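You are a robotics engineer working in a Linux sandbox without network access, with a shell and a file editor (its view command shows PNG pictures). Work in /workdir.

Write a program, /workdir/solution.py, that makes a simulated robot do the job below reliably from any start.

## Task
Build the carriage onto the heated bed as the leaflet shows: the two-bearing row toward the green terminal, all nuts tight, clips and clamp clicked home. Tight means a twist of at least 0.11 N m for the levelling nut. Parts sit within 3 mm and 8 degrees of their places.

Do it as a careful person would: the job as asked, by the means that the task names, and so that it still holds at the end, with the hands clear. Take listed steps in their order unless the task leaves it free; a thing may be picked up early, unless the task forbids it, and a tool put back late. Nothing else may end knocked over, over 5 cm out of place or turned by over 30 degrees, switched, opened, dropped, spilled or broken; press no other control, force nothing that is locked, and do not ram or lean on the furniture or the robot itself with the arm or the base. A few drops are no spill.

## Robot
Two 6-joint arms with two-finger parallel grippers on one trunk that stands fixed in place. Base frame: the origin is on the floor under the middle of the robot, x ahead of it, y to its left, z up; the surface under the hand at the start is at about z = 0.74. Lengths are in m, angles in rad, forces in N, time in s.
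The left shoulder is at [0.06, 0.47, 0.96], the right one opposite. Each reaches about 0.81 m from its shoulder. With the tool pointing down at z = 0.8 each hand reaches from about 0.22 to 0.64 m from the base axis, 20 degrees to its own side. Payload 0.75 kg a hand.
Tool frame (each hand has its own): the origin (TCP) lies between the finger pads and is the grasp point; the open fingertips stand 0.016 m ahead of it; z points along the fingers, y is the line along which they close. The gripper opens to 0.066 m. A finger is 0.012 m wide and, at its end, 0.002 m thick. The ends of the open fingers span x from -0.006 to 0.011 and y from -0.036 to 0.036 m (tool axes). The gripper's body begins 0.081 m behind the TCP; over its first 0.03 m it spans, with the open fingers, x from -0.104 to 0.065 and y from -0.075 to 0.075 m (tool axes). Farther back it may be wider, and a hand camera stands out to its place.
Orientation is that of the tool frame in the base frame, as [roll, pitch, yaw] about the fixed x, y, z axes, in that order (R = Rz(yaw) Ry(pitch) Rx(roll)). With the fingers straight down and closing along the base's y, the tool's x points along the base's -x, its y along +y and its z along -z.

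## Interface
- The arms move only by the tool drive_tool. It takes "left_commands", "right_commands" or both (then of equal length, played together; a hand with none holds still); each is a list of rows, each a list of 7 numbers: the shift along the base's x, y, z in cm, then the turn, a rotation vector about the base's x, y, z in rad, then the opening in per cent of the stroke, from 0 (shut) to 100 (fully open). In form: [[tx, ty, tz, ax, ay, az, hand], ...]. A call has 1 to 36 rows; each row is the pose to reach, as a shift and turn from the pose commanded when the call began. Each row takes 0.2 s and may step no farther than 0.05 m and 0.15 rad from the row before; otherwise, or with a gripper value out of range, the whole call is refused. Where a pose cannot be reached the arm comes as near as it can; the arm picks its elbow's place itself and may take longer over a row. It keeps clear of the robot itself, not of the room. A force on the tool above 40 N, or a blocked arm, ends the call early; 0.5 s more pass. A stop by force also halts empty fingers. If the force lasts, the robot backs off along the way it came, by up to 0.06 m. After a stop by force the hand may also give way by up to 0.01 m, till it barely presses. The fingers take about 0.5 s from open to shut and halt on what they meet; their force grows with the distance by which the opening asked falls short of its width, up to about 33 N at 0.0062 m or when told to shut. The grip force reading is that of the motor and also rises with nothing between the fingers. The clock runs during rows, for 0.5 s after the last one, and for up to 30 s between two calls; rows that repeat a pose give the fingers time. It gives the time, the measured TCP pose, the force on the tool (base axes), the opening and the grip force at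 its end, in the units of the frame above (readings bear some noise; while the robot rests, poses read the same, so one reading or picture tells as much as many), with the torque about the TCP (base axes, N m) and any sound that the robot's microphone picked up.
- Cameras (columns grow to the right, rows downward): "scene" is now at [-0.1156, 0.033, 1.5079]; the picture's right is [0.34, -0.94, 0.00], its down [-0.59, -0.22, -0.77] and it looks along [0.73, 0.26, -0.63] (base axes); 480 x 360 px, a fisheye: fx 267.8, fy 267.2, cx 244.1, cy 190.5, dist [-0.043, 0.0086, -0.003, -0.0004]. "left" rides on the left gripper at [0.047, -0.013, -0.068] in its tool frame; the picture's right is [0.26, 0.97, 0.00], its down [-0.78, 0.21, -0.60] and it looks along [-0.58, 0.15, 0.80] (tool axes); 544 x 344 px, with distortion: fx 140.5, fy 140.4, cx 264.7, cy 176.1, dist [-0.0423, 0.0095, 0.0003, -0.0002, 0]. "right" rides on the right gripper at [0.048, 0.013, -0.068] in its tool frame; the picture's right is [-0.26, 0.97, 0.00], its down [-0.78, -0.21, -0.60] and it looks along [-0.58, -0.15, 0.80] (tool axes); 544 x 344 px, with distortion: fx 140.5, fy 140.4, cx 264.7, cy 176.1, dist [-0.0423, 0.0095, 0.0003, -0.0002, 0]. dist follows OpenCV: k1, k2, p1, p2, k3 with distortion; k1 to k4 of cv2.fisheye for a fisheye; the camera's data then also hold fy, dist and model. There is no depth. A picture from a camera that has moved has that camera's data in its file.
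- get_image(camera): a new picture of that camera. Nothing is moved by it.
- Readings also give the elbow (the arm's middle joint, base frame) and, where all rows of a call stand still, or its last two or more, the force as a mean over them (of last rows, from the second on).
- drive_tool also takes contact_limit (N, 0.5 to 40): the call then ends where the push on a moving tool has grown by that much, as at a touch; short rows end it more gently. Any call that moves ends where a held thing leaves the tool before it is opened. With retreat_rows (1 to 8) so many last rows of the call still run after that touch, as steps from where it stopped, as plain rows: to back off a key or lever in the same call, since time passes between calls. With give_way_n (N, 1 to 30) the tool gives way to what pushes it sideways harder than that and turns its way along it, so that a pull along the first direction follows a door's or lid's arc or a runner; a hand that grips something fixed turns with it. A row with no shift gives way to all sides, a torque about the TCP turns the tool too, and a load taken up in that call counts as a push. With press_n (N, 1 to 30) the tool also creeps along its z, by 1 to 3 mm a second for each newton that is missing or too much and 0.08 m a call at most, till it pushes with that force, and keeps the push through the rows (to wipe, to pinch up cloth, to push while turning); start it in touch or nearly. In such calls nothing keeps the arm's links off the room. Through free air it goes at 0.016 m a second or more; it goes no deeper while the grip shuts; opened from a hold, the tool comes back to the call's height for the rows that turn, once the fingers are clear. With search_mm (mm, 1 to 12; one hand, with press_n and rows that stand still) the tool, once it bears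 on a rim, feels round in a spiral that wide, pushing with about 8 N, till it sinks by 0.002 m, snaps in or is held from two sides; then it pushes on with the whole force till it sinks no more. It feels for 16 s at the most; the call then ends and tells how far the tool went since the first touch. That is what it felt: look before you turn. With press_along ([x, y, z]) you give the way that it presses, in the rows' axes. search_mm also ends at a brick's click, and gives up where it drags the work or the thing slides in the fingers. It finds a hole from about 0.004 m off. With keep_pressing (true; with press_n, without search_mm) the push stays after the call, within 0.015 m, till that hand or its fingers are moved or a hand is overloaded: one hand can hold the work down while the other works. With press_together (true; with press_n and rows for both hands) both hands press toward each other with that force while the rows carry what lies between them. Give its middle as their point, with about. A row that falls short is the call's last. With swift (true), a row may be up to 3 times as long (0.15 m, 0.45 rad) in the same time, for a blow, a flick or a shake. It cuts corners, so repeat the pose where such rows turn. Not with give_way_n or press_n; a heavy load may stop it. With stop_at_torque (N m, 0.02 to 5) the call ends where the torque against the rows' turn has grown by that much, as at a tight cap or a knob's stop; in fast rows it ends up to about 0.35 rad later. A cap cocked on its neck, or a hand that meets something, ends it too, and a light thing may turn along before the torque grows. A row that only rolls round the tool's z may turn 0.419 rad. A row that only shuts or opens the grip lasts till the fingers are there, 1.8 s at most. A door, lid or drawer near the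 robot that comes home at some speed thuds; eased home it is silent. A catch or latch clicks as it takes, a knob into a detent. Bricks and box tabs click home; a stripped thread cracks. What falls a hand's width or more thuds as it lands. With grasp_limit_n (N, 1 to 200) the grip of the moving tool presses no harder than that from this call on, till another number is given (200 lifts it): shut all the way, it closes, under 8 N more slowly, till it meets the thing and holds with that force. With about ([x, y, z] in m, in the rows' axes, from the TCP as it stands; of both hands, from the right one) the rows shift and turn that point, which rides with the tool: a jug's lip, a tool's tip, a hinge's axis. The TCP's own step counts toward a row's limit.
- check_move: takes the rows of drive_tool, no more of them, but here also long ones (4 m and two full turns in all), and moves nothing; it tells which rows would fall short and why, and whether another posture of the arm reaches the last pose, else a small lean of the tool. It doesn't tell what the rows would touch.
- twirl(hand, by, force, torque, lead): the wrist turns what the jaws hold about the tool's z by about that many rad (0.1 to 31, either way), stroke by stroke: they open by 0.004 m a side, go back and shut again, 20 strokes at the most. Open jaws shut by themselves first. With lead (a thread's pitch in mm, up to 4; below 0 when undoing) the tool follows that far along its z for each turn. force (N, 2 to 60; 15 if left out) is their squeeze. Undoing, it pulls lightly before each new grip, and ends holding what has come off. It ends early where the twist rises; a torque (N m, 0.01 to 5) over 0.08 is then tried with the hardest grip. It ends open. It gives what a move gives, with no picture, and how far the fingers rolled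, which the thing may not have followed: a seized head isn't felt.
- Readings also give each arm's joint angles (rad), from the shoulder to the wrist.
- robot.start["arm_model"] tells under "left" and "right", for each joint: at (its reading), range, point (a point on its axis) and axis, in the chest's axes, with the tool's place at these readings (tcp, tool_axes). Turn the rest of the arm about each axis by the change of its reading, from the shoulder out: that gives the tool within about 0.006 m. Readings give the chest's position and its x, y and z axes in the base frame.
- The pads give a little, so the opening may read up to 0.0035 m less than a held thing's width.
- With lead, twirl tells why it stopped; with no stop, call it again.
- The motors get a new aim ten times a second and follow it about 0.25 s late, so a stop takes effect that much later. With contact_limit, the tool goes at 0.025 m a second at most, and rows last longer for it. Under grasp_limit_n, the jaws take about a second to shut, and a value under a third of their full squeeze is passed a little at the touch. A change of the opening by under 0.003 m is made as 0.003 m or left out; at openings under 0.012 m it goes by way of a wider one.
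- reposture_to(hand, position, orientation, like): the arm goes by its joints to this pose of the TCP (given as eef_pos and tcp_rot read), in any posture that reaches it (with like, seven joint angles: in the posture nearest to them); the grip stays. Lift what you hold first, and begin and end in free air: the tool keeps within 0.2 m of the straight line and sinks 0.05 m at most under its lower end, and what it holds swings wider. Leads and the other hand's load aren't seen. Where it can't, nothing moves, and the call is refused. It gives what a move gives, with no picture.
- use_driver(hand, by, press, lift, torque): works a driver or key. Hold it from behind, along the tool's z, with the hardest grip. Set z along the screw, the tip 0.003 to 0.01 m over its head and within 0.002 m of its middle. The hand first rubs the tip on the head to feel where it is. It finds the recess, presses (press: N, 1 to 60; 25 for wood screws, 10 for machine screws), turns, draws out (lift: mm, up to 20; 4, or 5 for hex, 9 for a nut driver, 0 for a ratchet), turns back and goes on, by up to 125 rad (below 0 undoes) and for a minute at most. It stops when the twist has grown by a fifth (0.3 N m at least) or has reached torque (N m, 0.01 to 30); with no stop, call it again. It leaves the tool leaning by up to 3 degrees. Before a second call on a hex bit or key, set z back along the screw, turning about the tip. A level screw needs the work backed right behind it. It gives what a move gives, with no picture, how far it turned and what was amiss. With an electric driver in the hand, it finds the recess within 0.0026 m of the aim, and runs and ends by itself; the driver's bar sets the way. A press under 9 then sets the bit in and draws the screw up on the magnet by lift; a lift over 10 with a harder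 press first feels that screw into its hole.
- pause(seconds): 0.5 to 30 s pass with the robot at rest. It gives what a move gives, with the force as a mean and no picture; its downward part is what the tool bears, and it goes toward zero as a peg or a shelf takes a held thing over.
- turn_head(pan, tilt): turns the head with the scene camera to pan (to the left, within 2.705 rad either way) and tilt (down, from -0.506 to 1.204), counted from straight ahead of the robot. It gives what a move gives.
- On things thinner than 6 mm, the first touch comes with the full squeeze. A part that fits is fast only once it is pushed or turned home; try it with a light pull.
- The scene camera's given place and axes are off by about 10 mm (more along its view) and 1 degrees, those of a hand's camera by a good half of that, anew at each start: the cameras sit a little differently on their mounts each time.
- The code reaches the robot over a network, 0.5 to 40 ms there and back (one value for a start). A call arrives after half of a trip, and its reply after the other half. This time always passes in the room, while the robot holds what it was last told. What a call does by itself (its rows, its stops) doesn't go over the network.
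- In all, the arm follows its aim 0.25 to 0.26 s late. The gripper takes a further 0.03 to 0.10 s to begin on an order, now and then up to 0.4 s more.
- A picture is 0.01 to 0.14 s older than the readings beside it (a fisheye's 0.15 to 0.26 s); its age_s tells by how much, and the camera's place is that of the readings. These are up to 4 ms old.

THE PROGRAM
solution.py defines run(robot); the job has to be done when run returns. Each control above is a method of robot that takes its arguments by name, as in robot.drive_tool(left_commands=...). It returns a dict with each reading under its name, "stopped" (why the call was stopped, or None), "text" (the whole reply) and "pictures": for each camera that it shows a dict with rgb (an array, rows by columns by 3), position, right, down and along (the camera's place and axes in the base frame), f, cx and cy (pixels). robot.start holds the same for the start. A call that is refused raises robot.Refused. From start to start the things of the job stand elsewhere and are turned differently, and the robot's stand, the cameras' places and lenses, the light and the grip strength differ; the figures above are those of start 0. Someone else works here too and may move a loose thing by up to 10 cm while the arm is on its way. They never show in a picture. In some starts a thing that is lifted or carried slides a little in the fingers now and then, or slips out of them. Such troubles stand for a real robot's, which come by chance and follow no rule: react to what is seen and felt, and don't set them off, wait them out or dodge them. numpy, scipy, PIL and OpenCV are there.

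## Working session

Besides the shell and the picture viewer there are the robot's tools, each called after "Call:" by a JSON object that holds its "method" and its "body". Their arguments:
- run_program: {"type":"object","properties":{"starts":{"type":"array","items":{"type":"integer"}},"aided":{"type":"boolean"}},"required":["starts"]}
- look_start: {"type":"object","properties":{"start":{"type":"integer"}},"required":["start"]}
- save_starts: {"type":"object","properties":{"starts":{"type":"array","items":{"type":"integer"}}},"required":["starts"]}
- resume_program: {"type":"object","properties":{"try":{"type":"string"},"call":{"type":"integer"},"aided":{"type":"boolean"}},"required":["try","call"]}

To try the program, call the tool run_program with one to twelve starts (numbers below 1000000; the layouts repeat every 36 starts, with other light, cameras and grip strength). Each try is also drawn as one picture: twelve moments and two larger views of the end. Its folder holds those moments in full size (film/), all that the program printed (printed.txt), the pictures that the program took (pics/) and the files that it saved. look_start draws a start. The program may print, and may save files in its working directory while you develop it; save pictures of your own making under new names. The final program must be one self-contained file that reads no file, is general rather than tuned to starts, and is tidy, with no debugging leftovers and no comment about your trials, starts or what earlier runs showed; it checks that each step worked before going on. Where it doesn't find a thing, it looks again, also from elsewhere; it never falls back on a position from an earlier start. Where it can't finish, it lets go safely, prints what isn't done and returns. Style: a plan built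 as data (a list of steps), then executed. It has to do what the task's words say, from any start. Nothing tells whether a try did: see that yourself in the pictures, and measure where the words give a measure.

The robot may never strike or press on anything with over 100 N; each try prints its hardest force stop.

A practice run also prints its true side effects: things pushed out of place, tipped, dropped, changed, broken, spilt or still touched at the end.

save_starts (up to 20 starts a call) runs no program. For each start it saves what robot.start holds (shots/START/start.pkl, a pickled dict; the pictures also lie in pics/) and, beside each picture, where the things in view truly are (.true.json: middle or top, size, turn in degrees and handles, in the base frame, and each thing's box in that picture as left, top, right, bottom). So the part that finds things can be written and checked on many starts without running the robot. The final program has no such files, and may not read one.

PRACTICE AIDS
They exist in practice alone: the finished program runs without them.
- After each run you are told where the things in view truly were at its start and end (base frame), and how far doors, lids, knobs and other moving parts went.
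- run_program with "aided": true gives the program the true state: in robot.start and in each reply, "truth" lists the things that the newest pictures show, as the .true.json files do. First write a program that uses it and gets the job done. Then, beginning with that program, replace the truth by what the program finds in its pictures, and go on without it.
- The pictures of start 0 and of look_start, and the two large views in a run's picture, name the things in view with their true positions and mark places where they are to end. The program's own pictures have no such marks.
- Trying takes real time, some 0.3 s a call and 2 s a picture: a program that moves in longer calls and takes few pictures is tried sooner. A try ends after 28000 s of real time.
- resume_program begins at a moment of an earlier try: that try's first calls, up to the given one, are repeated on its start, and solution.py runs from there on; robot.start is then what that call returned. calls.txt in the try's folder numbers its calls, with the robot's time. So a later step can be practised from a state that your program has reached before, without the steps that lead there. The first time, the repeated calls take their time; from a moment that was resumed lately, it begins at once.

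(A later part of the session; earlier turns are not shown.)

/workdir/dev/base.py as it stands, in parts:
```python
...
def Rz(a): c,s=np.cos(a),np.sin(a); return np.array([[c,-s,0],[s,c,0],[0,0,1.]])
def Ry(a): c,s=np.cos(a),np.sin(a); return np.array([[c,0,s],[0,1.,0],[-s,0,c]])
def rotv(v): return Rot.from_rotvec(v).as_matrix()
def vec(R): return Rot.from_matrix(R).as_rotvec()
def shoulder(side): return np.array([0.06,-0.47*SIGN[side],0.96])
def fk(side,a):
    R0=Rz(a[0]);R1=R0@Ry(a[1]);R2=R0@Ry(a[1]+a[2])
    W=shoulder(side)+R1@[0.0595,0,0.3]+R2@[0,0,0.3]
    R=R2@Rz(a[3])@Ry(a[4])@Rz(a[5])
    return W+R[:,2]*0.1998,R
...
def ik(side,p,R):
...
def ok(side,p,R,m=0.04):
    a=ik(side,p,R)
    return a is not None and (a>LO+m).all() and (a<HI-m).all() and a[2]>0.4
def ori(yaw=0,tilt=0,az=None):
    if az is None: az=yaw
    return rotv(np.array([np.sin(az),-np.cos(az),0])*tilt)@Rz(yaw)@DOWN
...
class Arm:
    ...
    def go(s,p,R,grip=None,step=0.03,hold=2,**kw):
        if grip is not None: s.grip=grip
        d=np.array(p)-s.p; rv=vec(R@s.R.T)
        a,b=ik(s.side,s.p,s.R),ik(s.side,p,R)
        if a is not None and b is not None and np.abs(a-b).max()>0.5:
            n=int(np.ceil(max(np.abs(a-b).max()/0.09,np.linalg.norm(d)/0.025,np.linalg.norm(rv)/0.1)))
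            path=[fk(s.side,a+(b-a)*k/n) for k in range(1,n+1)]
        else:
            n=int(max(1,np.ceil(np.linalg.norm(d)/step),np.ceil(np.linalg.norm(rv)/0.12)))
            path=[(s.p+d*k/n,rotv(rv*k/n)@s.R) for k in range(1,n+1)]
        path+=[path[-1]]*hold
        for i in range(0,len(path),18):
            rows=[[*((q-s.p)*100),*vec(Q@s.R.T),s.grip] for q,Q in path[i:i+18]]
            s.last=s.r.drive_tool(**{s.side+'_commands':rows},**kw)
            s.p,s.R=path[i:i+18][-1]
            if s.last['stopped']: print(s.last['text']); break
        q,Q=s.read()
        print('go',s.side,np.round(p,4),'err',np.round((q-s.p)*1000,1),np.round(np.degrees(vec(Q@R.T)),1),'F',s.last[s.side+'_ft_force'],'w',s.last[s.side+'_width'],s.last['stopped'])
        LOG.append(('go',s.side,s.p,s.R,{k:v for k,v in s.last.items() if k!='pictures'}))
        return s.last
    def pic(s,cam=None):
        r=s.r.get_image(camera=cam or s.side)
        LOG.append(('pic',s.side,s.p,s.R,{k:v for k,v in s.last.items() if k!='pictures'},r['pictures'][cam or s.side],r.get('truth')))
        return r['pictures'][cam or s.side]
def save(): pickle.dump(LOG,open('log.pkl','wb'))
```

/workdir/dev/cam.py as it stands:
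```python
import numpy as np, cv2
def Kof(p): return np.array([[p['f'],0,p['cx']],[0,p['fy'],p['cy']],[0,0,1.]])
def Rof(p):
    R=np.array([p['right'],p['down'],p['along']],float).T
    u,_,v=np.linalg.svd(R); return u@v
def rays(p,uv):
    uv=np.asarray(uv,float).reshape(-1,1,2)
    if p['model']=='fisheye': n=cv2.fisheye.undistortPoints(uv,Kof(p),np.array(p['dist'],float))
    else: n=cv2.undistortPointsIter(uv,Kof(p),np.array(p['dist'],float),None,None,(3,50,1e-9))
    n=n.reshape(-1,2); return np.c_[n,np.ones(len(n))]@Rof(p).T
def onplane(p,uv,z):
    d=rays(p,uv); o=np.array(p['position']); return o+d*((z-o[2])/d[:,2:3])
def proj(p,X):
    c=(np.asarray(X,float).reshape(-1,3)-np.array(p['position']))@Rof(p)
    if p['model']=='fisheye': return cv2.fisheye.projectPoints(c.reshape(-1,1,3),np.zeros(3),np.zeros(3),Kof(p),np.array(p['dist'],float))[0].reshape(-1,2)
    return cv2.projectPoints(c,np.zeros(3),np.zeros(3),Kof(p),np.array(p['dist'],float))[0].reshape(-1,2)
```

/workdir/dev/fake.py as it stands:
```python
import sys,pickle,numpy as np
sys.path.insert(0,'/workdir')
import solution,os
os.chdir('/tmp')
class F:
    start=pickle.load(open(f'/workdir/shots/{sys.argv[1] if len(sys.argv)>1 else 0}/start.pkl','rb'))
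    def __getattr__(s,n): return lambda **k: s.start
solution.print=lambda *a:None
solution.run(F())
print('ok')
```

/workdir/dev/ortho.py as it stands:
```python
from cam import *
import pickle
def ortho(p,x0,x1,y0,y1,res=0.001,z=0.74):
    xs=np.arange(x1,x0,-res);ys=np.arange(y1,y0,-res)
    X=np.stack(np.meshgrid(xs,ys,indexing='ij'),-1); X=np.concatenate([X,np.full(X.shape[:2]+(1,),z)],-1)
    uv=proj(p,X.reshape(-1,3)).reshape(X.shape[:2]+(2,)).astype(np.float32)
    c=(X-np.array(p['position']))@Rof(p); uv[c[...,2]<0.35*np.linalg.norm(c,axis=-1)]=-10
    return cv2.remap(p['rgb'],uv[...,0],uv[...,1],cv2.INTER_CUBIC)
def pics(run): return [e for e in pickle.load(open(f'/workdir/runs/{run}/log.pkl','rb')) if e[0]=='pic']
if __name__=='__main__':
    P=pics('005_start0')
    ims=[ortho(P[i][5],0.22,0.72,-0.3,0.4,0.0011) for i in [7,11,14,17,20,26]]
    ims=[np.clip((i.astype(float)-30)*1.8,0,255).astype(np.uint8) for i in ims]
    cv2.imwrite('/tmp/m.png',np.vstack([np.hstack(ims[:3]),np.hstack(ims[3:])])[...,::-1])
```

View /tmp/m.png

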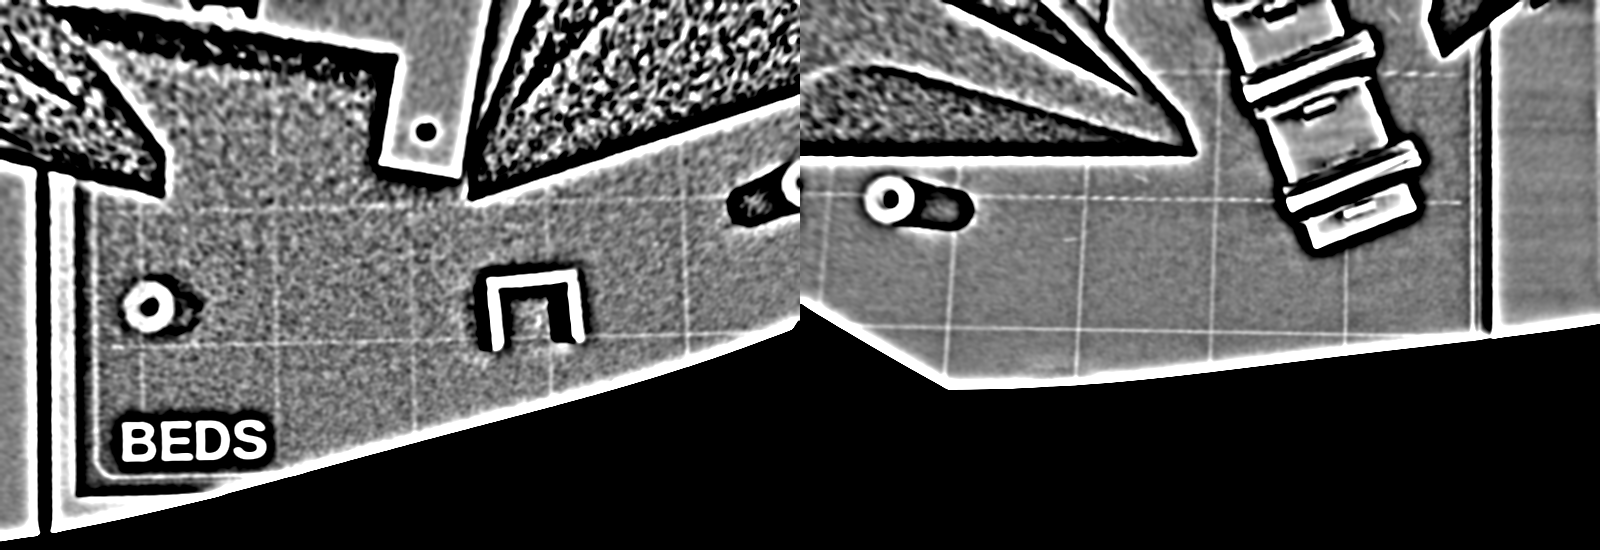

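```bash
cd /workdir/dev; cat > vis.py <<'E'
import numpy as np, cv2, pickle
from base import *
from scipy.optimize import least_squares
from scipy.ndimage import gaussian_filter1d
class View:
    def __init__(s,p):
        s.p=p; s.rgb=p['rgb']; s.img=p['rgb'].astype(np.float32)
        R=np.array([p['right'],p['down'],p['along']],float).T
        u,_,v=np.linalg.svd(R); s.R0=u@v; s.t0=np.array(p['position'],float)
        s.R,s.t=s.R0.copy(),s.t0.copy()
        s.K=np.array([p['f'],p['fy'],p['cx'],p['cy'],*p['dist']],float)
    def proj(s,X,R=None,t=None,K=None):
        R=s.R if R is None else R; t=s.t if t is None else t; K=s.K if K is None else K
        c=(X-t)@R; z=np.maximum(c[...,2],1e-4); x=c[...,0]/z;y=c[...,1]/z
        x=np.clip(x,-4,4);y=np.clip(y,-4,4)
        r2=x*x+y*y; k=1+K[4]*r2+K[5]*r2*r2
        return np.stack([K[0]*(x*k+2*K[6]*x*y+K[7]*(r2+2*x*x))+K[2],K[1]*(y*k+K[6]*(r2+2*y*y)+2*K[7]*x*y)+K[3]],-1)
    def rays(s,uv):
        K=np.array([[s.K[0],0,s.K[2]],[0,s.K[1],s.K[3]],[0,0,1]])
        n=cv2.undistortPointsIter(np.asarray(uv,float).reshape(-1,1,2),K,s.K[4:],None,None,(3,50,1e-9)).reshape(-1,2)
        return np.c_[n,np.ones(len(n))]@s.R.T
    def onplane(s,uv,z):
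        d=s.rays(uv); return s.t+d*((z-s.t[2])/d[:,2:3])
    def inside(s,uv,m=3): return (uv[...,0]>m)&(uv[...,0]<543-m)&(uv[...,1]>m)&(uv[...,1]<343-m)
    def samp(s,im,uv):
        sh=uv.shape[:-1]; q=uv.reshape(-1,sh[-1],2).astype(np.float32)
        o=cv2.remap(im,q[...,0],q[...,1],cv2.INTER_LINEAR,borderMode=cv2.BORDER_REPLICATE)
        return o.reshape(sh+o.shape[2:])
    def ortho(s,c,half,z,res=0.0004,yaw=0,im=None):
        a=np.arange(half[0],-half[0],-res);b=np.arange(half[1],-half[1],-res)
        A,B=np.meshgrid(a,b,indexing='ij');X=np.stack([A,B,0*A],-1)@Rz(yaw).T+[c[0],c[1],z]
        uv=s.proj(X).astype(np.float32)
        return cv2.remap(s.rgb if im is None else im,uv[...,0],uv[...,1],cv2.INTER_CUBIC)
    def draw(s,segs,sc=3,col=(255,0,255),im=None):
        if im is None: im=cv2.resize(s.rgb[...,::-1],None,fx=sc,fy=sc,interpolation=cv2.INTER_CUBIC)
        for a,b in segs:
            X=np.linspace(a,b,max(2,int(np.linalg.norm(np.array(a)-b)/0.004)));uv=s.proj(X);g=s.inside(uv,-20)
            for i in range(len(uv)-1):
                if g[i] and g[i+1]: cv2.line(im,*[tuple((((u+0.5)*sc-0.5)*16).astype(int)) for u in uv[i:i+2]],col,1,cv2.LINE_AA,4)
        return im
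def loadpics(run): return [e for e in pickle.load(open(f'/workdir/runs/{run}/log.pkl','rb')) if e[0]=='pic']
E
cat > gridba.py <<'E'
from vis import *
import sys
# mat frame: origin = grid crossing near the front right corner
def model(m):
    x0,y0,g,xf,xb,yr,yl=m
    S=[];T=[]
    for k in range(1,8): S.append([[x0+k*g,yr+0.015,0.74],[x0+k*g,yl-0.015,0.74]]);T.append(0)
    for k in range(1,12): S.append([[xf+0.015,y0+k*g,0.74],[xb-0.015,y0+k*g,0.74]]);T.append(0)
    C=[[xf,yr,0.74],[xb,yr,0.74],[xb,yl,0.74],[xf,yl,0.74]]
    for k in range(4): S.append([C[k],C[(k+1)%4]]);T.append(1)
    return np.array(S),np.array(T)
def prep(v):
    I=cv2.GaussianBlur(v.img,(0,0),1.2);r,g,b=I[...,0],I[...,1],I[...,2]
    m=(g>r*1.12)&(g>b*1.05)&(g>35)&(g<r*2.0)&(b>r*0.7)
    v.mat=cv2.erode(m.astype(np.uint8),np.ones((5,5))).astype(np.float32)
    L=np.log(v.img.sum(2)+10); w=v.mat
    v.ridge=(L-cv2.GaussianBlur(L*w,(0,0),3)/(cv2.GaussianBlur(w,(0,0),3)+1e-6))*w
    v.red=v.img[...,0]**2.2/255**1.2
def measure(v,S,T,rad,ln=24):
    out=[]
    for i,(a,b) in enumerate(S):
        s=np.linspace(0,1,600);uv=v.proj(a+s[:,None]*(b-a));g=v.inside(uv,4)
        if g.sum()<5: continue
        arc=np.r_[0,np.cumsum(np.linalg.norm(np.diff(uv,axis=0),axis=1)*g[1:]*g[:-1])]
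        n=int(arc[-1]//ln)
        if n<1: continue
        ss=np.interp(np.arange(n*ln)+0.5,arc,s).reshape(n,ln)
        X=a+ss[...,None]*(b-a);uv=v.proj(X);tg=v.proj(X+1e-4*(b-a))-uv;tg/=np.linalg.norm(tg,axis=-1,keepdims=True)+1e-12
        nn=np.stack([-tg[...,1],tg[...,0]],-1);o=np.arange(-rad-3,rad+3.01,0.5)
        U=uv[:,:,None]+nn[:,:,None]*o[:,None]
        for k in range(n):
            if np.linalg.norm(X[k,ln//2]-v.t)>(0.26 if T[i]==0 else 0.4): continue
            if T[i]==0:
                pr=gaussian_filter1d(v.samp(v.ridge,U[k]).mean(0),1.5)
                cov=v.samp(v.mat,U[k]).mean(0);j=6+np.argmax(pr[6:-6])
                if cov[j-4:j+5].min()<0.7 or pr[j]<0.012: continue
            else:
                c=v.samp(v.img,U[k]).mean(0); pr=gaussian_filter1d(c[:,0],1.5,order=1)
                ins=np.sign((v.proj(X[k,ln//2]*0.99+0.01*S[-4:,0].mean(0))-uv[k,ln//2])@nn[k,ln//2]); pr=-pr*ins
                j=6+np.argmax(pr[6:-6]);ci=c[j+int(ins)*6];co=c[j-int(ins)*6]
                if not(ci[1]>ci[0]*1.1 and co[0]>co[1]*1.08 and co[0]>co[2]*1.6 and co[1]>co[0]*0.6 and co[0]>120): continue
            if pr[j]<pr[j-1] or pr[j]<pr[j+1]: continue
            d=o[j]+0.25*(pr[j-1]-pr[j+1])/(pr[j-1]-2*pr[j]+pr[j+1])
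            out.append([i,ss[k,ln//2],*(uv[k,ln//2]+d*nn[k,ln//2]),*nn[k,ln//2]])
    return np.array(out).reshape(-1,6)
def resid(v,S,M,x,K=None):
    i=M[:,0].astype(int);X=S[i,0]+M[:,1:2]*(S[i,1]-S[i,0])
    return ((v.proj(X,rotv(x[:3])@v.R0,v.t0+x[3:6],K)-M[:,2:4])*M[:,4:6]).sum(1)
def setx(v,x): v.x=x;v.R=rotv(x[:3])@v.R0;v.t=v.t0+x[3:6]
def fit(v,m,x0,rads=(14,10,6,4,3,2)):
    S,T=model(m);setx(v,x0)
    for rad in rads:
        M=measure(v,S,T,rad)
        if len(M)<6: v.M=M;return 0
        x=v.x
        for sc in (rad/2,rad/6):
            x=least_squares(lambda x:np.r_[resid(v,S,M,x),(x-x0)/np.r_[[0.1]*3,[0.03]*3]*sc],x,loss='cauchy',f_scale=sc,x_scale=0.01).x
        setx(v,x)
    v.M=M;r=resid(v,S,M,v.x);return (np.abs(r)<0.6).sum()
def search(v,m,n=10,x0=None):
    rng=np.random.default_rng(0);best=(-1,None)
    base=np.r_[0,0,0,v.R0[:,2]*0.0] if x0 is None else x0
    for k in range(n):
        x=base+(np.r_[rng.normal(0,0.025,3),rng.normal(0,0.007,3)] if k else 0)
        c=fit(v,m,x)
        if c>best[0]: best=(c,v.x)
    fit(v,m,best[1],(3,2));return best[0]
if __name__=='__main__':
    P=loadpics('005_start0');V=[View(e[5]) for e in P]
    m=np.array([0.288,-0.245,0.05,0.283,0.66,-0.25,0.33])
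    for v in V: prep(v)
    for it in range(2):
        C=[search(v,m,6,getattr(v,'x',None)) for v in V]
        G=[v for v,c in zip(V,C) if c>18]
        def f(z):
            mm=m.copy();mm[3:]=z[:4];S,T=model(mm)
            return np.concatenate([resid(v,S,v.M,z[4+6*k:10+6*k]) for k,v in enumerate(G)])
        z=least_squares(f,np.r_[m[3:],np.concatenate([v.x for v in G])],loss='cauchy',f_scale=0.5,x_scale=0.01,max_nfev=15).x
        m[3:]=z[:4];print(m,np.median(np.abs(f(z))))
        for k,v in enumerate(G): setx(v,z[4+6*k:10+6*k])
    for k,(e,v,c) in enumerate(zip(P,V,C)):
        Rt=Rot.from_euler('xyz',e[4][e[1]+'_tcp_rot']).as_matrix()
        print(k,e[1],c,len(v.M),'rot',np.degrees(v.x[:3]).round(1),'pos',(v.x[3:]*1000).round(1),'tool',np.degrees(Rt.T@v.x[:3]).round(1),(Rt.T@v.x[3:]*1000).round(1))
    pickle.dump((m,[v.x for v in V],C),open('ba005.pkl','wb'))
E
time python3 gridba.py
```

```text
[ 0.288  -0.245   0.05    0.2834  0.663  -0.2496  0.33  ] 0.09018056582225781
[ 0.288  -0.245   0.05    0.2834  0.663  -0.2496  0.33  ] 0.08604624449782261
0 left 38 38 rot [ 0.9 -0.8 -1. ] pos [ -7.   -2.1 -10.8] tool [-0.9 -0.8  1. ] [ 6.9 -2.  10.9]
1 left 37 37 rot [ 1.2 -0.9 -1. ] pos [-10.5  -8.5  -9.6] tool [-1.3  0.8  0.9] [ -4.  -12.6  10. ]
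2 left 58 58 rot [ 0.7 -0.9 -1. ] pos [-11.    3.1 -10.5] tool [ 0.6 -1.   1. ] [ 1.3 11.2 10.6]
3 left 56 57 rot [ 0.6 -1.  -1.1] pos [-13.4   3.5 -10.2] tool [ 1.  -0.6  1.1] [-3.3 13.5 10.1]
4 left 41 41 rot [ 0.7 -0.8 -1.1] pos [ -7.1  -2.2 -10.9] tool [-0.7 -0.8  1.1] [ 7.  -2.1 11. ]
5 left 50 52 rot [ 1.1 -0.9 -1.1] pos [-12.9  -9.   -9.8] tool [-1.   1.2  1.1] [ -8.9 -12.6  10.3]
6 left 47 47 rot [ 0.8 -0.8 -1.1] pos [ -7.1  -2.2 -11.1] tool [-0.8 -0.8  1.1] [ 7.  -2.1 11.2]
7 left 62 62 rot [ 0.5 -0.9 -1.3] pos [ -7.4  -2.3 -11.2] tool [-0.5 -0.9  1.3] [ 7.3 -2.3 11.3]
8 left 61 61 rot [ 0.  -0.5 -1.8] pos [-4.6 -5.1 -5.8] tool [ 0.9 -0.5  1.6] [ 6.8 -5.2  2.9]
9 left 71 71 rot [ 0.4 -0.9 -1.3] pos [ -7.4  -2.5 -11.3] tool [-0.4 -0.9  1.3] [ 7.5 -2.4 11.2]
10 left 44 45 rot [ 0.6 -1.1 -1.3] pos [-12.6  -9.1 -10.4] tool [-1.1  0.5  1.3] [ -8.2 -12.9  10.8]
11 left 71 73 rot [ 0.6 -1.3 -0.9] pos [-13.6  -9.5 -10.4] tool [-1.4  0.6  0.9] [ -8.5 -13.9  10.7]
12 left 76 78 rot [ 0.3 -1.2 -0.9] pos [ -7.9  -3.  -11.3] tool [-0.3 -1.2  0.9] [ 7.8 -3.1 11.3]
13 left 45 46 rot [ 0.  -1.3 -0.9] pos [-11.    2.5 -10.4] tool [ 1.1 -0.7  0.9] [ 4.1 10.5 10.4]
14 left 57 58 rot [ 0.5 -1.3 -0.4] pos [ -8.2  -3.3 -11.4] tool [-0.5 -1.3  0.4] [ 8.2 -3.3 11.4]
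15 left 61 61 rot [ 0.7 -1.3 -0.4] pos [-9.  -9.1 -9.6] tool [-1.3 -0.4  0.7] [  1.5 -12.6   9.6]
16 left 55 55 rot [ 0.7 -1.4 -0.3] pos [-9.3 -8.8 -9.2] tool [-1.4 -0.4  0.6] [  1.9 -12.7   9.2]
17 right 34 34 rot [ 1.  -2.3  0.8] pos [-17.6   3.5  -8.5] tool [-1.  -2.3 -0.8] [17.6  3.5  8.5]
18 right 38 38 rot [ 1.1 -2.2  0.9] pos [-17.2   2.8  -8.1] tool [-1.1 -2.2 -0.9] [17.3  2.7  7.9]
19 right 20 22 rot [-1.9 -0.   1.9] pos [ 22.3  -3.3 -10.4] tool [-0.1  1.5 -2.3] [ -3.7 -19.6  14.7]
20 right 53 53 rot [ 0.7 -2.5  0.9] pos [-16.7   2.5  -7.9] tool [-0.7 -2.5 -0.9] [16.7  2.6  8. ]
21 right 62 62 rot [ 0.7 -2.6  0.9] pos [-15.8   1.6  -7.7] tool [ 0.3 -2.6 -0.9] [14.1  7.3  7.8]
22 right 62 62 rot [ 0.6 -2.5  0.8] pos [-15.3   4.5  -6.3] tool [ 2.6  0.2 -0.9] [-9.  12.9  6.8]
23 right 31 31 rot [ 0.1 -2.7  0.9] pos [-15.1   1.3  -7.5] tool [ 1.3 -2.4 -0.9] [12.5  8.4  7.7]
24 right 42 42 rot [-0.1 -2.5  0.9] pos [-17.8   1.5  -5.8] tool [-2.1 -1.4 -0.9] [ 11.  -14.1   5.8]
25 right 24 29 rot [ 1.3 -1.6  1.3] pos [-12.2   0.3  -1.9] tool [-1.  -2.  -0.9] [10.2  6.1 -3.3]
26 right 52 53 rot [ 0.6 -2.6  0.5] pos [-15.3   4.2  -8.7] tool [ 1.4 -2.3 -0.6] [ 8.1 13.7  8.5]
real	0m43.582s
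user	0m45.172s
sys	0m0.176s
```

```bash
cd /workdir/dev; cat > kfit.py <<'E'
from vis import *
def frames(side,a):
    R0=Rz(a[0]);R1=R0@Ry(a[1]);R2=R0@Ry(a[1]+a[2]);R3=R2@Rz(a[3]);R4=R3@Ry(a[4]);R5=R4@Rz(a[5])
    S=shoulder(side);E=S+R1@[0.0595,0,0.3];W=E+R2@[0,0,0.3]
    return np.array([S,S,E,W,W,W]),np.array([[0,0,1],R0[:,1],R0[:,1],R2[:,2],R3[:,1],R4[:,2]]),W+R5[:,2]*0.1998,R5
def gravity(side,a):
    P,A,t,R=frames(side,a)
    ms=[(1,0.8,P[1]+0.68*(P[2]-P[1])),(2,0.32,P[2]+0.35*(P[3]-P[2])),(3,0.41,P[2]+0.83*(P[3]-P[2])),(4,0.115,P[3]+0.045*R[:,2]),(5,0.7,P[3]+0.11*R[:,2]-0.015*R[:,0])]
    return np.array([sum(A[j]@np.cross(c-P[j],[0,0,-9.81*m]) for k,m,c in ms if k>=j) for j in range(6)])
def readpose(d,side): return np.array(d[side+'_eef_pos']),Rot.from_euler('xyz',d[side+'_tcp_rot']).as_matrix()
def fitk(D,side,terms,verbose=True):
    # D: (a, a_cmd, camR_tool, camt_tool, R, t)
    G=np.array([gravity(side,d[0]) for d in D])
    def f(z):
        r=[]
        for d,g in zip(D,G):
            a=d[0]+z[:6]*('off' in terms)+z[6:12]*g*('sag' in terms)+z[12:18]*np.tanh(g/0.1)*('play' in terms)+z[30:36]*np.tanh((d[1]-d[0])/0.002)*('dir' in terms)
            p,R=fk(side,a)
            Rc=R@rotv(z[18:21])@d[2];tc=p+R@(d[3]+z[21:24])
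            W=rotv(z[24:27]*[0,0,1] if 'base' not in terms else z[24:27]);Rc=W@Rc;tc=W@(tc-shoulder(side))+shoulder(side)+z[27:30]*([1,1,0] if 'base' not in terms else 1)
            r.append(np.r_[vec(Rc@d[4].T)*150,(tc-d[5])*1000])
        return np.array(r)
    z=least_squares(lambda z:np.r_[f(z).ravel(),z*3],np.zeros(36),loss='soft_l1',f_scale=0.5).x
    r=f(z);print(side,terms,'rms',np.sqrt((r**2).mean(0)).round(2))
    if verbose:
        for n,i in [('off',0),('sag',6),('play',12),('dir',30)]:
            if n in terms: print('  ',n,np.degrees(z[i:i+6]).round(2))
        print('   cam',np.degrees(z[18:21]).round(2),(z[21:24]*1000).round(1),'world',np.degrees(z[24:27]).round(2),(z[27:30]*1000).round(1))
    return z,r
def data(P,X,C,side,minc=30):
    D=[]
    for e,x,c in zip(P,X,C):
        if e[1]!=side or c<minc: continue
        v=View(e[5]);p,R=readpose(e[4],side)
        D.append((ik(side,p,R),ik(side,e[2],e[3]),R.T@v.R0,R.T@(v.t0-p),rotv(x[:3])@v.R0,v.t0+x[3:]))
    print('cam in tool std',np.std([d[3] for d in D],0)*1000)
    return D
if __name__=='__main__':
    P=loadpics('005_start0');m,X,C=pickle.load(open('ba005.pkl','rb'))
    for side in ['left','right']:
        D=data(P,X,C,side)
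        for t in [[],['off'],['off','sag'],['off','sag','play']]: z,r=fitk(D,side,t)
E
python3 kfit.py
```

```text
cam in tool std [0.4143 0.4547 0.2312]
left [] rms [2.14 1.87 1.04 0.55 0.81 0.51]
   cam [-0.66 -0.63  0.79] [-6.2  0.1 10.6] world [ 0.    0.   -0.23] [-12.3  -1.5   0. ]
left ['off'] rms [0.16 0.21 0.06 0.17 0.17 0.2 ]
   off [-0.22  0.16 -0.27  1.45 -0.42 -0.01]
   cam [ 0.05  0.22 -0.1 ] [-6.3 -0.4 10. ] world [-0.    0.   -0.22] [-14.7  -1.2   0. ]
left ['off', 'sag'] rms [0.16 0.2  0.06 0.16 0.18 0.18]
   off [-0.22  0.08 -0.08  1.46 -0.37 -0.04]
   sag [ 0.    0.01 -0.09 -0.01  0.07 -0.9 ]
   cam [ 0.06  0.22 -0.06] [-6.3 -0.3 10.2] world [-0.    0.   -0.22] [-15.   -1.2   0. ]
left ['off', 'sag', 'play'] rms [0.15 0.17 0.06 0.17 0.18 0.18]
   off [-0.21  0.05 -0.03  1.45 -0.36  0.07]
   sag [-0.    0.01 -0.1  -1.38 -0.47  0.01]
   play [-0.    0.05 -0.03  0.24  0.16  0.09]
   cam [ 0.05  0.16 -0.16] [-6.5 -0.4 10.1] world [ 0.   -0.   -0.21] [-15.1  -1.2   0. ]
cam in tool std [0.3544 0.5753 0.1125]
right [] rms [2.98 3.43 0.39 0.51 0.96 0.98]
   cam [ 0.02 -2.24 -0.86] [-0.1 -1.6  7.8] world [ 0.   -0.    0.01] [-16.6   3.9   0. ]
right ['off'] rms [0.27 0.14 0.26 0.21 0.23 0.62]
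   off [ 0.13  0.24  0.21 -1.25 -2.67  0.48]
   cam [ 0.11 -0.17 -0.4 ] [-0.4 -1.4  3.2] world [-0.    0.    0.13] [-20.8   0.9   0. ]
right ['off', 'sag'] rms [0.24 0.13 0.25 0.21 0.25 0.52]
   off [ 0.13  1.75 -1.19 -1.25 -3.34  0.54]
   sag [ 0.   -0.13  0.51  0.96  0.15  0.26]
   cam [ 0.09 -0.25 -0.46] [-0.7 -1.4 -1.7] world [ 0.   -0.    0.13] [-20.6   1.    0. ]
right ['off', 'sag', 'play'] rms [0.23 0.13 0.25 0.21 0.25 0.52]
   off [ 0.13  0.88 -0.61 -1.26 -3.34  0.53]
   sag [ 0.   -0.13  0.51  1.51 -0.5   0.17]
   play [-0.    0.88 -0.61  0.01  0.15  1.7 ]
   cam [ 0.08 -0.3  -0.47] [-0.8 -1.4 -1.7] world [0.   0.   0.13] [-20.6   1.    0. ]
```

```bash
cd /workdir/dev; python3 - <<'E'
from kfit import *
L=pickle.load(open('../runs/005_start0/log.pkl','rb'))
prev={}
for e in L:
    if e[0]!='go': continue
    s=e[1];a=ik(s,*readpose(e[4],s));c=ik(s,e[2],e[3])
    d=np.sign(np.round(c-prev.get(s,c),2));prev[s]=c
    print(s[0],' '.join('%s%6.1f'%('-0+'[int(k)+1],v) for k,v in zip(d,(c-a)*1000)),'| g',gravity(s,a).round(2)[1:5],'a',a.round(2)[1:3])
E
cd ..; cat > dev/e2.py <<'E'
def run(robot):
    L=Arm(robot,'left');R=Arm(robot,'right')
    rng=np.random.default_rng(1)
    try:
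        R.go([0.33,-0.42,0.95],ori(0))
        for A,sg in [(L,1),(R,-1)]:
            for (x,y,z,yaw,t,az) in [(0.38,0.2,0.86,0,0,0),(0.38,0.2,0.86,-1.5,0,0),(0.38,0.05,0.86,-1.5,0,0),(0.38,0.05,0.86,0,0,0),(0.38,0.05,0.86,1.3,0,0),(0.40,0.15,0.86,1.5,0.5,-1.5),(0.40,0.15,0.86,1.5,0.4,1.5),(0.42,0.05,0.86,0,0.5,-1.5),(0.42,0.05,0.86,-1.0,0.5,-1.),(0.5,0.0,0.86,-0.8,0.55,-0.8),(0.5,0.0,0.86,0.6,0.55,-0.8),(0.56,0.05,0.86,-2,0.6,-0.7),(0.56,0.15,0.86,-2.9,0.3,-0.5),(0.45,0.2,0.86,-3.0,0.0,0),(0.40,0.2,0.86,0,-0.4,0),(0.36,0.15,0.83,0,0.0,0)]:
                p=[x,sg*y,z];Q=ori(sg*yaw,t,sg*az)
                if not ok(A.side,p,Q): print('skip',p);continue
                A.go(p,Q);A.pic()
            for g in [60,30,0,100]:
                A.go(A.p,A.R,grip=g,hold=5);A.pic()
            if A is L: L.go([0.33,0.42,0.95],ori(0))
    finally: save()
E
cat dev/base.py dev/e2.py > solution.py; python3 dev/fake.py
```

```text
r 0  -1.2 0   8.2 0   5.8 0  -6.5 0  -6.1 0   4.9 | g [4.26 3.57 0.03 0.1 ] a [-0.09  2.03]
l 0  -1.7 0  16.3 0 -22.1 0  10.0 0   0.2 0  -4.6 | g [ 7.83  3.42 -0.03  0.09] a [0.59 1.45]
l 0  -5.7 0   2.0 0   1.9 0  23.5 0 -30.4 +  -7.3 | g [7.88 3.4  0.08 0.05] a [0.6  1.43]
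l 0   5.0 0   2.9 0 -15.4 0 -14.6 0   0.8 -   7.3 | g [ 7.77  3.3  -0.1  -0.02] a [0.6  1.45]
l 0   5.2 +  15.5 +  -4.3 0 -19.1 -  -9.8 -  12.7 | g [ 7.85  3.14 -0.09 -0.05] a [0.65 1.46]
l 0   0.1 0  11.2 0 -19.5 0  11.7 0   3.1 +   1.5 | g [ 7.96  3.24 -0.03  0.09] a [0.66 1.48]
l 0  -4.3 0  -0.7 0   8.9 0  22.1 0 -43.0 +  -9.1 | g [7.97 3.2  0.09 0.02] a [0.67 1.45]
l -  -8.2 -  -6.6 +  -3.7 0   9.3 +  -1.4 -  -7.5 | g [ 7.32  3.26 -0.04  0.08] a [0.51 1.61]
l -  -1.7 -  -1.7 +  -4.9 0   6.8 -  -3.2 -  -4.6 | g [ 6.6   2.88 -0.04  0.08] a [0.44 1.85]
l -  -6.1 -   6.1 + -11.7 + -10.5 -   4.8 -   4.8 | g [ 5.88  2.29 -0.18 -0.1 ] a [0.41 2.18]
l 0  -0.7 +  27.6 - -32.1 -   0.4 +  12.0 +   3.6 | g [ 6.87  2.85 -0.05  0.08] a [0.5 1.8]
l 0  -7.3 0  12.0 0  -3.6 0  28.7 0 -31.4 + -20.6 | g [6.96 2.87 0.06 0.06] a [0.52 1.77]
l - -10.7 +   1.1 -  -1.9 0  22.9 + -24.4 - -17.0 | g [8.95 3.48 0.07 0.06] a [0.86 1.12]
l 0  -4.5 0   1.5 0 -24.2 0   2.3 0  14.0 -  -8.1 | g [ 8.91  3.44 -0.07  0.06] a [0.86 1.14]
l 0   2.8 0   2.1 0 -21.2 0 -22.7 0   0.2 -  13.8 | g [ 8.8   3.34 -0.1  -0.05] a [0.86 1.14]
l +   4.0 +  34.2 - -73.1 0  -3.9 +  37.5 +   5.9 | g [ 9.77  3.79 -0.08  0.07] a [1.07 0.58]
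l +  -3.3 +   4.2 - -17.7 0  20.2 -  -6.2 +  -6.6 | g [10.05  3.97  0.02  0.25] a [1.13 0.48]
l 0  -4.1 - -37.5 +   7.9 0  24.0 + -19.3 0  -9.0 | g [9.99 3.98 0.02 0.25] a [1.08 0.47]
l +  -1.6 -   0.7 +   5.9 0  12.0 -  -4.9 - -19.6 | g [ 4.74  3.57 -0.04  0.09] a [-0.01  1.95]
r +   0.0 +  14.2 - -30.5 0   5.5 -   9.1 +  -3.3 | g [7.15 3.27 0.08 0.05] a [0.47 1.63]
r 0  -0.9 +  14.9 + -15.8 0   7.5 -  10.3 0  -6.1 | g [7.4  3.   0.07 0.06] a [0.58 1.65]
r +  13.2 -  -8.4 + -10.8 - 258.1 -   2.7 +-250.2 | g [ 6.27  2.39  0.02 -0.46] a [0.47 2.15]
r -  -4.6 +   3.5 - -28.2 +   1.3 +  10.8 -  -3.6 | g [7.17 3.26 0.06 0.06] a [0.48 1.63]
r -  -2.8 +  16.6 - -35.2 0  -3.6 -  14.2 -  -4.1 | g [7.57 3.11 0.02 0.1 ] a [0.6 1.6]
r 0   4.9 0  -3.3 0  -0.4 0 -23.2 0 -25.4 -  11.7 | g [ 7.6   3.06 -0.09  0.01] a [0.61 1.57]
r -   1.1 +  12.5 - -27.9 0 -18.3 +   7.2 +  21.2 | g [ 7.84  3.14 -0.02  0.1 ] a [0.65 1.54]
r 0  -0.6 0  10.1 0 -24.9 0  16.0 0   8.0 +  -4.4 | g [7.76 3.05 0.09 0.01] a [0.65 1.53]
r +  10.6 +   9.1 - -36.0 0 -34.0 -  11.4 -  34.8 | g [ 8.73  3.54 -0.01  0.47] a [0.78 1.39]
r +   5.8 +  34.7 - -87.3 0 -14.4 +  39.2 -   1.6 | g [ 9.88  3.87 -0.02  0.14] a [1.09 0.52]
ok
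```

Call:
{"method": "run_program", "body": {"starts": [7,11], "aided": true}}

```text
start 7: the program ran to its end; ended at 148 s after 92 calls; force stops 0; side effects: none; picture: runs/006_start7/film.png
truly, at the start (base frame, m): heated bed middle [0.495, 0.035, 0.76], turned -94.0 degrees; carriage plate middle [0.561, 0.244, 0.762], turned -98.0 degrees; silicone spacer middle [0.388, 0.313, 0.749], turned -128.0 degrees; silicone spacer middle [0.318, 0.138, 0.749], turned 21.0 degrees; silicone spacer middle [0.301, 0.31, 0.749], turned 38.0 degrees; silicone spacer middle [0.341, 0.082, 0.749], turned -81.0 degrees; linear bearing middle [0.386, -0.221, 0.752], turned 174.0 degrees; linear bearing middle [0.426, -0.225, 0.752], turned 174.0 degrees; linear bearing middle [0.466, -0.229, 0.752], turned 174.0 degrees; levelling nut middle [0.34, 0.013, 0.748], turned -51.0 degrees; levelling nut middle [0.725, -0.262, 0.748], turned -75.0 degrees; levelling nut middle [0.624, -0.155, 0.748], turned -1.0 degrees; levelling nut middle [0.53, -0.191, 0.748], turned -147.0 degrees; bearing clip middle [0.406, 0.269, 0.747], turned -79.0 degrees; bearing clip middle [0.378, -0.103, 0.747], turned -34.0 degrees; bearing clip middle [0.323, -0.066, 0.747], turned -104.0 degrees
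truly, at the end (base frame, m): heated bed middle [0.495, 0.035, 0.76], turned -94.0 degrees; carriage plate middle [0.561, 0.244, 0.762], turned -98.0 degrees; silicone spacer middle [0.388, 0.313, 0.749], turned -128.0 degrees; silicone spacer middle [0.318, 0.138, 0.749], turned 21.0 degrees; silicone spacer middle [0.301, 0.31, 0.749], turned 38.0 degrees; silicone spacer middle [0.341, 0.082, 0.749], turned -81.0 degrees; linear bearing middle [0.386, -0.221, 0.752], turned 174.0 degrees; linear bearing middle [0.426, -0.225, 0.752], turned 174.0 degrees; linear bearing middle [0.466, -0.229, 0.752], turned 174.0 degrees; levelling nut middle [0.34, 0.013, 0.748], turned -51.0 degrees; levelling nut middle [0.725, -0.262, 0.748], turned -75.0 degrees; levelling nut middle [0.624, -0.155, 0.748], turned -1.0 degrees; levelling nut middle [0.53, -0.191, 0.748], turned -147.0 degrees; bearing clip middle [0.406, 0.269, 0.747], turned -79.0 degrees; bearing clip middle [0.378, -0.103, 0.747], turned -34.0 degrees; bearing clip middle [0.323, -0.066, 0.747], turned -104.0 degrees
 0.1] F [6.5, -7.6, -2.4] w 0.066 None
go left [0.36 0.15 0.83] err [-1.2  3.2 -2.7] [0.2 0.2 0.1] F [4.9, -4.3, -3.4] w 0.04 None
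go left [0.36 0.15 0.83] err [-2.1  3.7 -2.3] [0.4 0.4 0.1] F [3.8, -2.1, -2.7] w 0.02 None
go left [0.36 0.15 0.83] err [-2.   2.6 -2.3] [0.1 0.4 0.3] F [5.0, -5.0, -2.4] w 0.0 None
go left [0.36 0.15 0.83] err [-2.   2.6 -2.3] [-0.   0.4  0.3] F [1.9, -0.8, 0.6] w 0.066 None
go left [0.33 0.42 0.95] err [ 0.3 -2.   5.8] [-0.9 -0.2 -0.1] F [6.1, -1.7, -0.5] w 0.066 None
go right [ 0.38 -0.2   0.86] err [-4.4 -3.1  1.9] [-0.1  0.1  0.1] F [-5.3, -4.9, 0.9] w 0.066 None
go right [ 0.38 -0.2   0.86] err [-4.4 -1.6  2.1] [0.1 1.7 0.1] F [-6.0, -3.8, -0.2] w 0.066 None
go right [ 0.38 -0.05  0.86] err [-2.5 -3.8 -0.4] [-0.2  1.7  0.1] F [-6.8, -8.9, 0.4] w 0.066 None
go right [ 0.38 -0.05  0.86] err [ 0.  -3.5 -5.4] [-0.4  0.1  0.1] F [3.5, 4.2, -0.7] w 0.066 None
go right [ 0.38 -0.05  0.86] err [-1.  -4.8 -1.1] [-2.  -0.2 -0.2] F [-5.4, -8.6, -0.1] w 0.066 None
go right [ 0.4  -0.15  0.86] err [-3.8 -0.7 -5.2] [-2.2  0.9 -0.4] F [6.5, 5.3, -2.5] w 0.066 None
go right [ 0.4  -0.15  0.86] err [-1.6 -3.8  1.6] [-1.7 -0.1  0.4] F [-6.3, -8.6, 0.7] w 0.066 None
go right [ 0.42 -0.05  0.86] err [ -4.4  -1.  -11.5] [-0.7  0.9 -0.4] F [7.5, 7.8, -2.7] w 0.066 None
go right [ 0.42 -0.05  0.86] err [ -0.6  -4.5 -11. ] [-0.4  2.1 -0.2] F [6.8, 7.0, -2.2] w 0.066 None
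go right [ 0.5  -0.    0.86] err [-4.8 -3.1 -4.5] [-0.1  1.1  0.8] F [-8.4, -8.3, 0.7] w 0.066 None
go right [ 0.5  -0.    0.86] err [-1.  -5.2 -4.9] [-1.  -0.1 -0.5] F [-2.1, -2.8, 0.8] w 0.066 None
go right [ 0.56 -0.05  0.86] err [-6.1 -0.8 -5.3] [-0.6  2.4  0.4] F [-10.0, -7.0, 1.1] w 0.066 None
go right [ 0.56 -0.15  0.86] err [ -6.2  -1.6 -17. ] [-1.9  3.5 -0.3] F [6.3, 3.9, -3.6] w 0.066 None
go right [ 0.45 -0.2   0.86] err [-1.5 -3.2 -7.1] [-2.   2.5 -0.3] F [8.1, 5.5, -3.0] w 0.066 None
go right [ 0.4  -0.2   0.86] err [-3.9 -1.2  1.3] [-0.1 -0.   0.1] F [-7.8, -4.7, 0.4] w 0.066 None
go right [ 0.36 -0.15  0.83] err [-1.9 -3.2 -4.3] [-0.4  0.6  0.1] F [5.5, 5.7, -2.6] w 0.066 None
go right [ 0.36 -0.15  0.83] err [-0.9 -3.4 -4.3] [-0.4  0.2  0.1] F [5.5, 5.1, -2.5] w 0.04 None
go right [ 0.36 -0.15  0.83] err [-1.6 -3.3 -4.5] [-0.3  0.3  0. ] F [4.5, 5.3, -2.2] w 0.02 None
go right [ 0.36 -0.15  0.83] err [-1.9 -3.8 -4.3] [-0.5  0.3 -0. ] F [3.3, 2.7, -2.4] w 0.0 None
go right [ 0.36 -0.15  0.83] err [-1.7 -3.3 -4.4] [-0.3  0.2 -0.1] F [6.0, 4.9, -2.2] w 0.0658 None

start 11: the program ran to its end; ended at 148 s after 92 calls; force stops 0; side effects: none; picture: runs/006_start11/film.png
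truly, at the start (base frame, m): heated bed middle [0.565, 0.014, 0.76], turned -88.0 degrees; carriage plate middle [0.576, 0.215, 0.762], turned -92.0 degrees; silicone spacer middle [0.329, 0.206, 0.749], turned 1.0 degrees; silicone spacer middle [0.386, 0.143, 0.749], turned 0.0 degrees; silicone spacer middle [0.416, -0.043, 0.749], turned 111.0 degrees; silicone spacer middle [0.428, 0.099, 0.749], turned 63.0 degrees; linear bearing middle [0.331, -0.2, 0.752], turned -175.0 degrees; linear bearing middle [0.371, -0.196, 0.752], turned -175.0 degrees; linear bearing middle [0.411, -0.193, 0.752], turned -175.0 degrees; levelling nut middle [0.382, 0.018, 0.748], turned 1.0 degrees; levelling nut middle [0.496, -0.246, 0.748], turned 164.0 degrees; levelling nut middle [0.648, -0.139, 0.748], turned -157.0 degrees; levelling nut middle [0.623, -0.257, 0.748], turned -16.0 degrees; bearing clip middle [0.356, -0.074, 0.747], turned -108.0 degrees; bearing clip middle [0.311, 0.059, 0.747], turned -30.0 degrees; bearing clip middle [0.537, -0.155, 0.747], turned -173.0 degrees
truly, at the end (base frame, m): heated bed middle [0.565, 0.014, 0.76], turned -88.0 degrees; carriage plate middle [0.576, 0.215, 0.762], turned -92.0 degrees; silicone spacer middle [0.329, 0.206, 0.749], turned 1.0 degrees; silicone spacer middle [0.386, 0.143, 0.749], turned 0.0 degrees; silicone spacer middle [0.416, -0.043, 0.749], turned 111.0 degrees; silicone spacer middle [0.428, 0.099, 0.749], turned 63.0 degrees; linear bearing middle [0.331, -0.2, 0.752], turned -175.0 degrees; linear bearing middle [0.371, -0.196, 0.752], turned -175.0 degrees; linear bearing middle [0.411, -0.193, 0.752], turned -175.0 degrees; levelling nut middle [0.382, 0.018, 0.748], turned 1.0 degrees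; levelling nut middle [0.496, -0.246, 0.748], turned 164.0 degrees; levelling nut middle [0.648, -0.139, 0.748], turned -157.0 degrees; levelling nut middle [0.623, -0.257, 0.748], turned -16.0 degrees; bearing clip middle [0.356, -0.074, 0.747], turned -108.0 degrees; bearing clip middle [0.311, 0.059, 0.747], turned -30.0 degrees; bearing clip middle [0.537, -0.155, 0.747], turned -173.0 degrees
 0.2] F [6.9, -5.6, -2.5] w 0.066 None
go left [0.36 0.15 0.83] err [-1.4  4.2 -3. ] [0.  0.4 0.2] F [6.0, -4.6, -3.0] w 0.04 None
go left [0.36 0.15 0.83] err [-1.6  4.2 -2.9] [0.  0.4 0.3] F [6.0, -4.8, -3.0] w 0.02 None
go left [0.36 0.15 0.83] err [-1.7  4.2 -2.7] [0.  0.3 0.3] F [3.7, -3.0, -2.8] w 0.0 None
go left [0.36 0.15 0.83] err [-1.9  4.2 -2.5] [0.  0.3 0.3] F [3.3, -3.3, -3.2] w 0.0655 None
go left [0.33 0.42 0.95] err [-0.2 -2.4  6.3] [-1.  -0.   0.2] F [6.8, -1.6, -0.3] w 0.0655 None
go right [ 0.38 -0.2   0.86] err [-3.5 -4.8  2.3] [-0.1  0.3  0.1] F [-4.8, -4.8, 1.0] w 0.066 None
go right [ 0.38 -0.2   0.86] err [-4.  -1.9  1.7] [ 0.   1.8 -0.1] F [-4.8, -2.4, 1.0] w 0.066 None
go right [ 0.38 -0.05  0.86] err [-1.2 -4.1 -2.1] [-0.2  1.8  0.1] F [-6.9, -9.4, 0.9] w 0.066 None
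go right [ 0.38 -0.05  0.86] err [ 0.2 -4.9 -6.6] [-0.7  0.3  0.2] F [1.8, 1.2, -0.6] w 0.066 None
go right [ 0.38 -0.05  0.86] err [ 0.3 -2.8 -1.7] [-1.5 -0.5  0.1] F [-0.5, -0.5, 1.1] w 0.066 None
go right [ 0.4  -0.15  0.86] err [-3.3 -0.5 -6.5] [-2.   0.6 -0.5] F [6.2, 5.5, -2.6] w 0.066 None
go right [ 0.4  -0.15  0.86] err [-0.8 -3.1 -0.7] [-1.4  0.1  0.2] F [-6.0, -8.0, 0.4] w 0.066 None
go right [ 0.42 -0.05  0.86] err [ -5.   -2.7 -11.9] [-0.9  0.7 -0.4] F [6.9, 6.7, -3.2] w 0.066 None
go right [ 0.42 -0.05  0.86] err [ -0.4  -5.3 -12.9] [-0.5  2.  -0.1] F [6.7, 7.7, -2.9] w 0.066 None
go right [ 0.5  -0.    0.86] err [-4.8 -0.9 -4.7] [-0.   0.7  0.7] F [-7.9, -8.2, 1.1] w 0.066 None
go right [ 0.5  -0.    0.86] err [-0.1 -4.9 -5. ] [-1.2 -0.2 -0.5] F [-7.6, -9.8, 1.3] w 0.066 None
go right [ 0.56 -0.05  0.86] err [-6.2 -1.2 -5.4] [-0.7  2.3  0.7] F [-5.2, -2.8, 1.7] w 0.066 None
go right [ 0.56 -0.15  0.86] err [ -6.   -1.3 -17.4] [-1.9  3.4  0. ] F [9.9, 7.0, -2.1] w 0.066 None
go right [ 0.45 -0.2   0.86] err [-3.1 -5.  -8.7] [-1.7  2.6 -0.3] F [4.1, 2.2, -2.9] w 0.066 None
go right [ 0.4  -0.2   0.86] err [-4.  -0.6 -0.2] [ 0.2 -0.1  0.4] F [-6.7, -4.3, 0.4] w 0.066 None
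go right [ 0.36 -0.15  0.83] err [-1.9 -3.5 -5.4] [-0.7  0.5  0.3] F [6.5, 5.1, -2.1] w 0.066 None
go right [ 0.36 -0.15  0.83] err [-2.1 -3.6 -5.3] [-0.7  0.5 -0. ] F [4.6, 4.3, -2.5] w 0.04 None
go right [ 0.36 -0.15  0.83] err [-2.7 -3.4 -4.4] [-0.4  0.4 -0.1] F [4.8, 4.3, -2.1] w 0.02 None
go right [ 0.36 -0.15  0.83] err [-2.7 -3.4 -4.2] [-0.4  0.3 -0.1] F [1.7, 3.0, -2.4] w 0.0 None
go right [ 0.36 -0.15  0.83] err [-2.7 -3.4 -4. ] [-0.3  0.3 -0.1] F [2.8, 3.0, -2.6] w 0.0655 None
```

```bash
cd /workdir/dev; python3 - <<'E'
from ortho import *
ims=[]
for s in [2,3,4,6,7,10,11,12,13,21,24,25,26,30,32,35]:
    d=pickle.load(open(f'../shots/{s}/start.pkl','rb'))
    im=ortho(d['pictures']['scene'],0.15,0.9,-0.5,0.5,0.0025)
    cv2.putText(im,str(s),(3,14),0,0.5,(255,255,0),1); ims.append(im)
cv2.imwrite('/tmp/m.png',np.vstack([np.hstack(ims[i:i+4]) for i in range(0,16,4)])[...,::-1])
E
```

```text
(no output)
```

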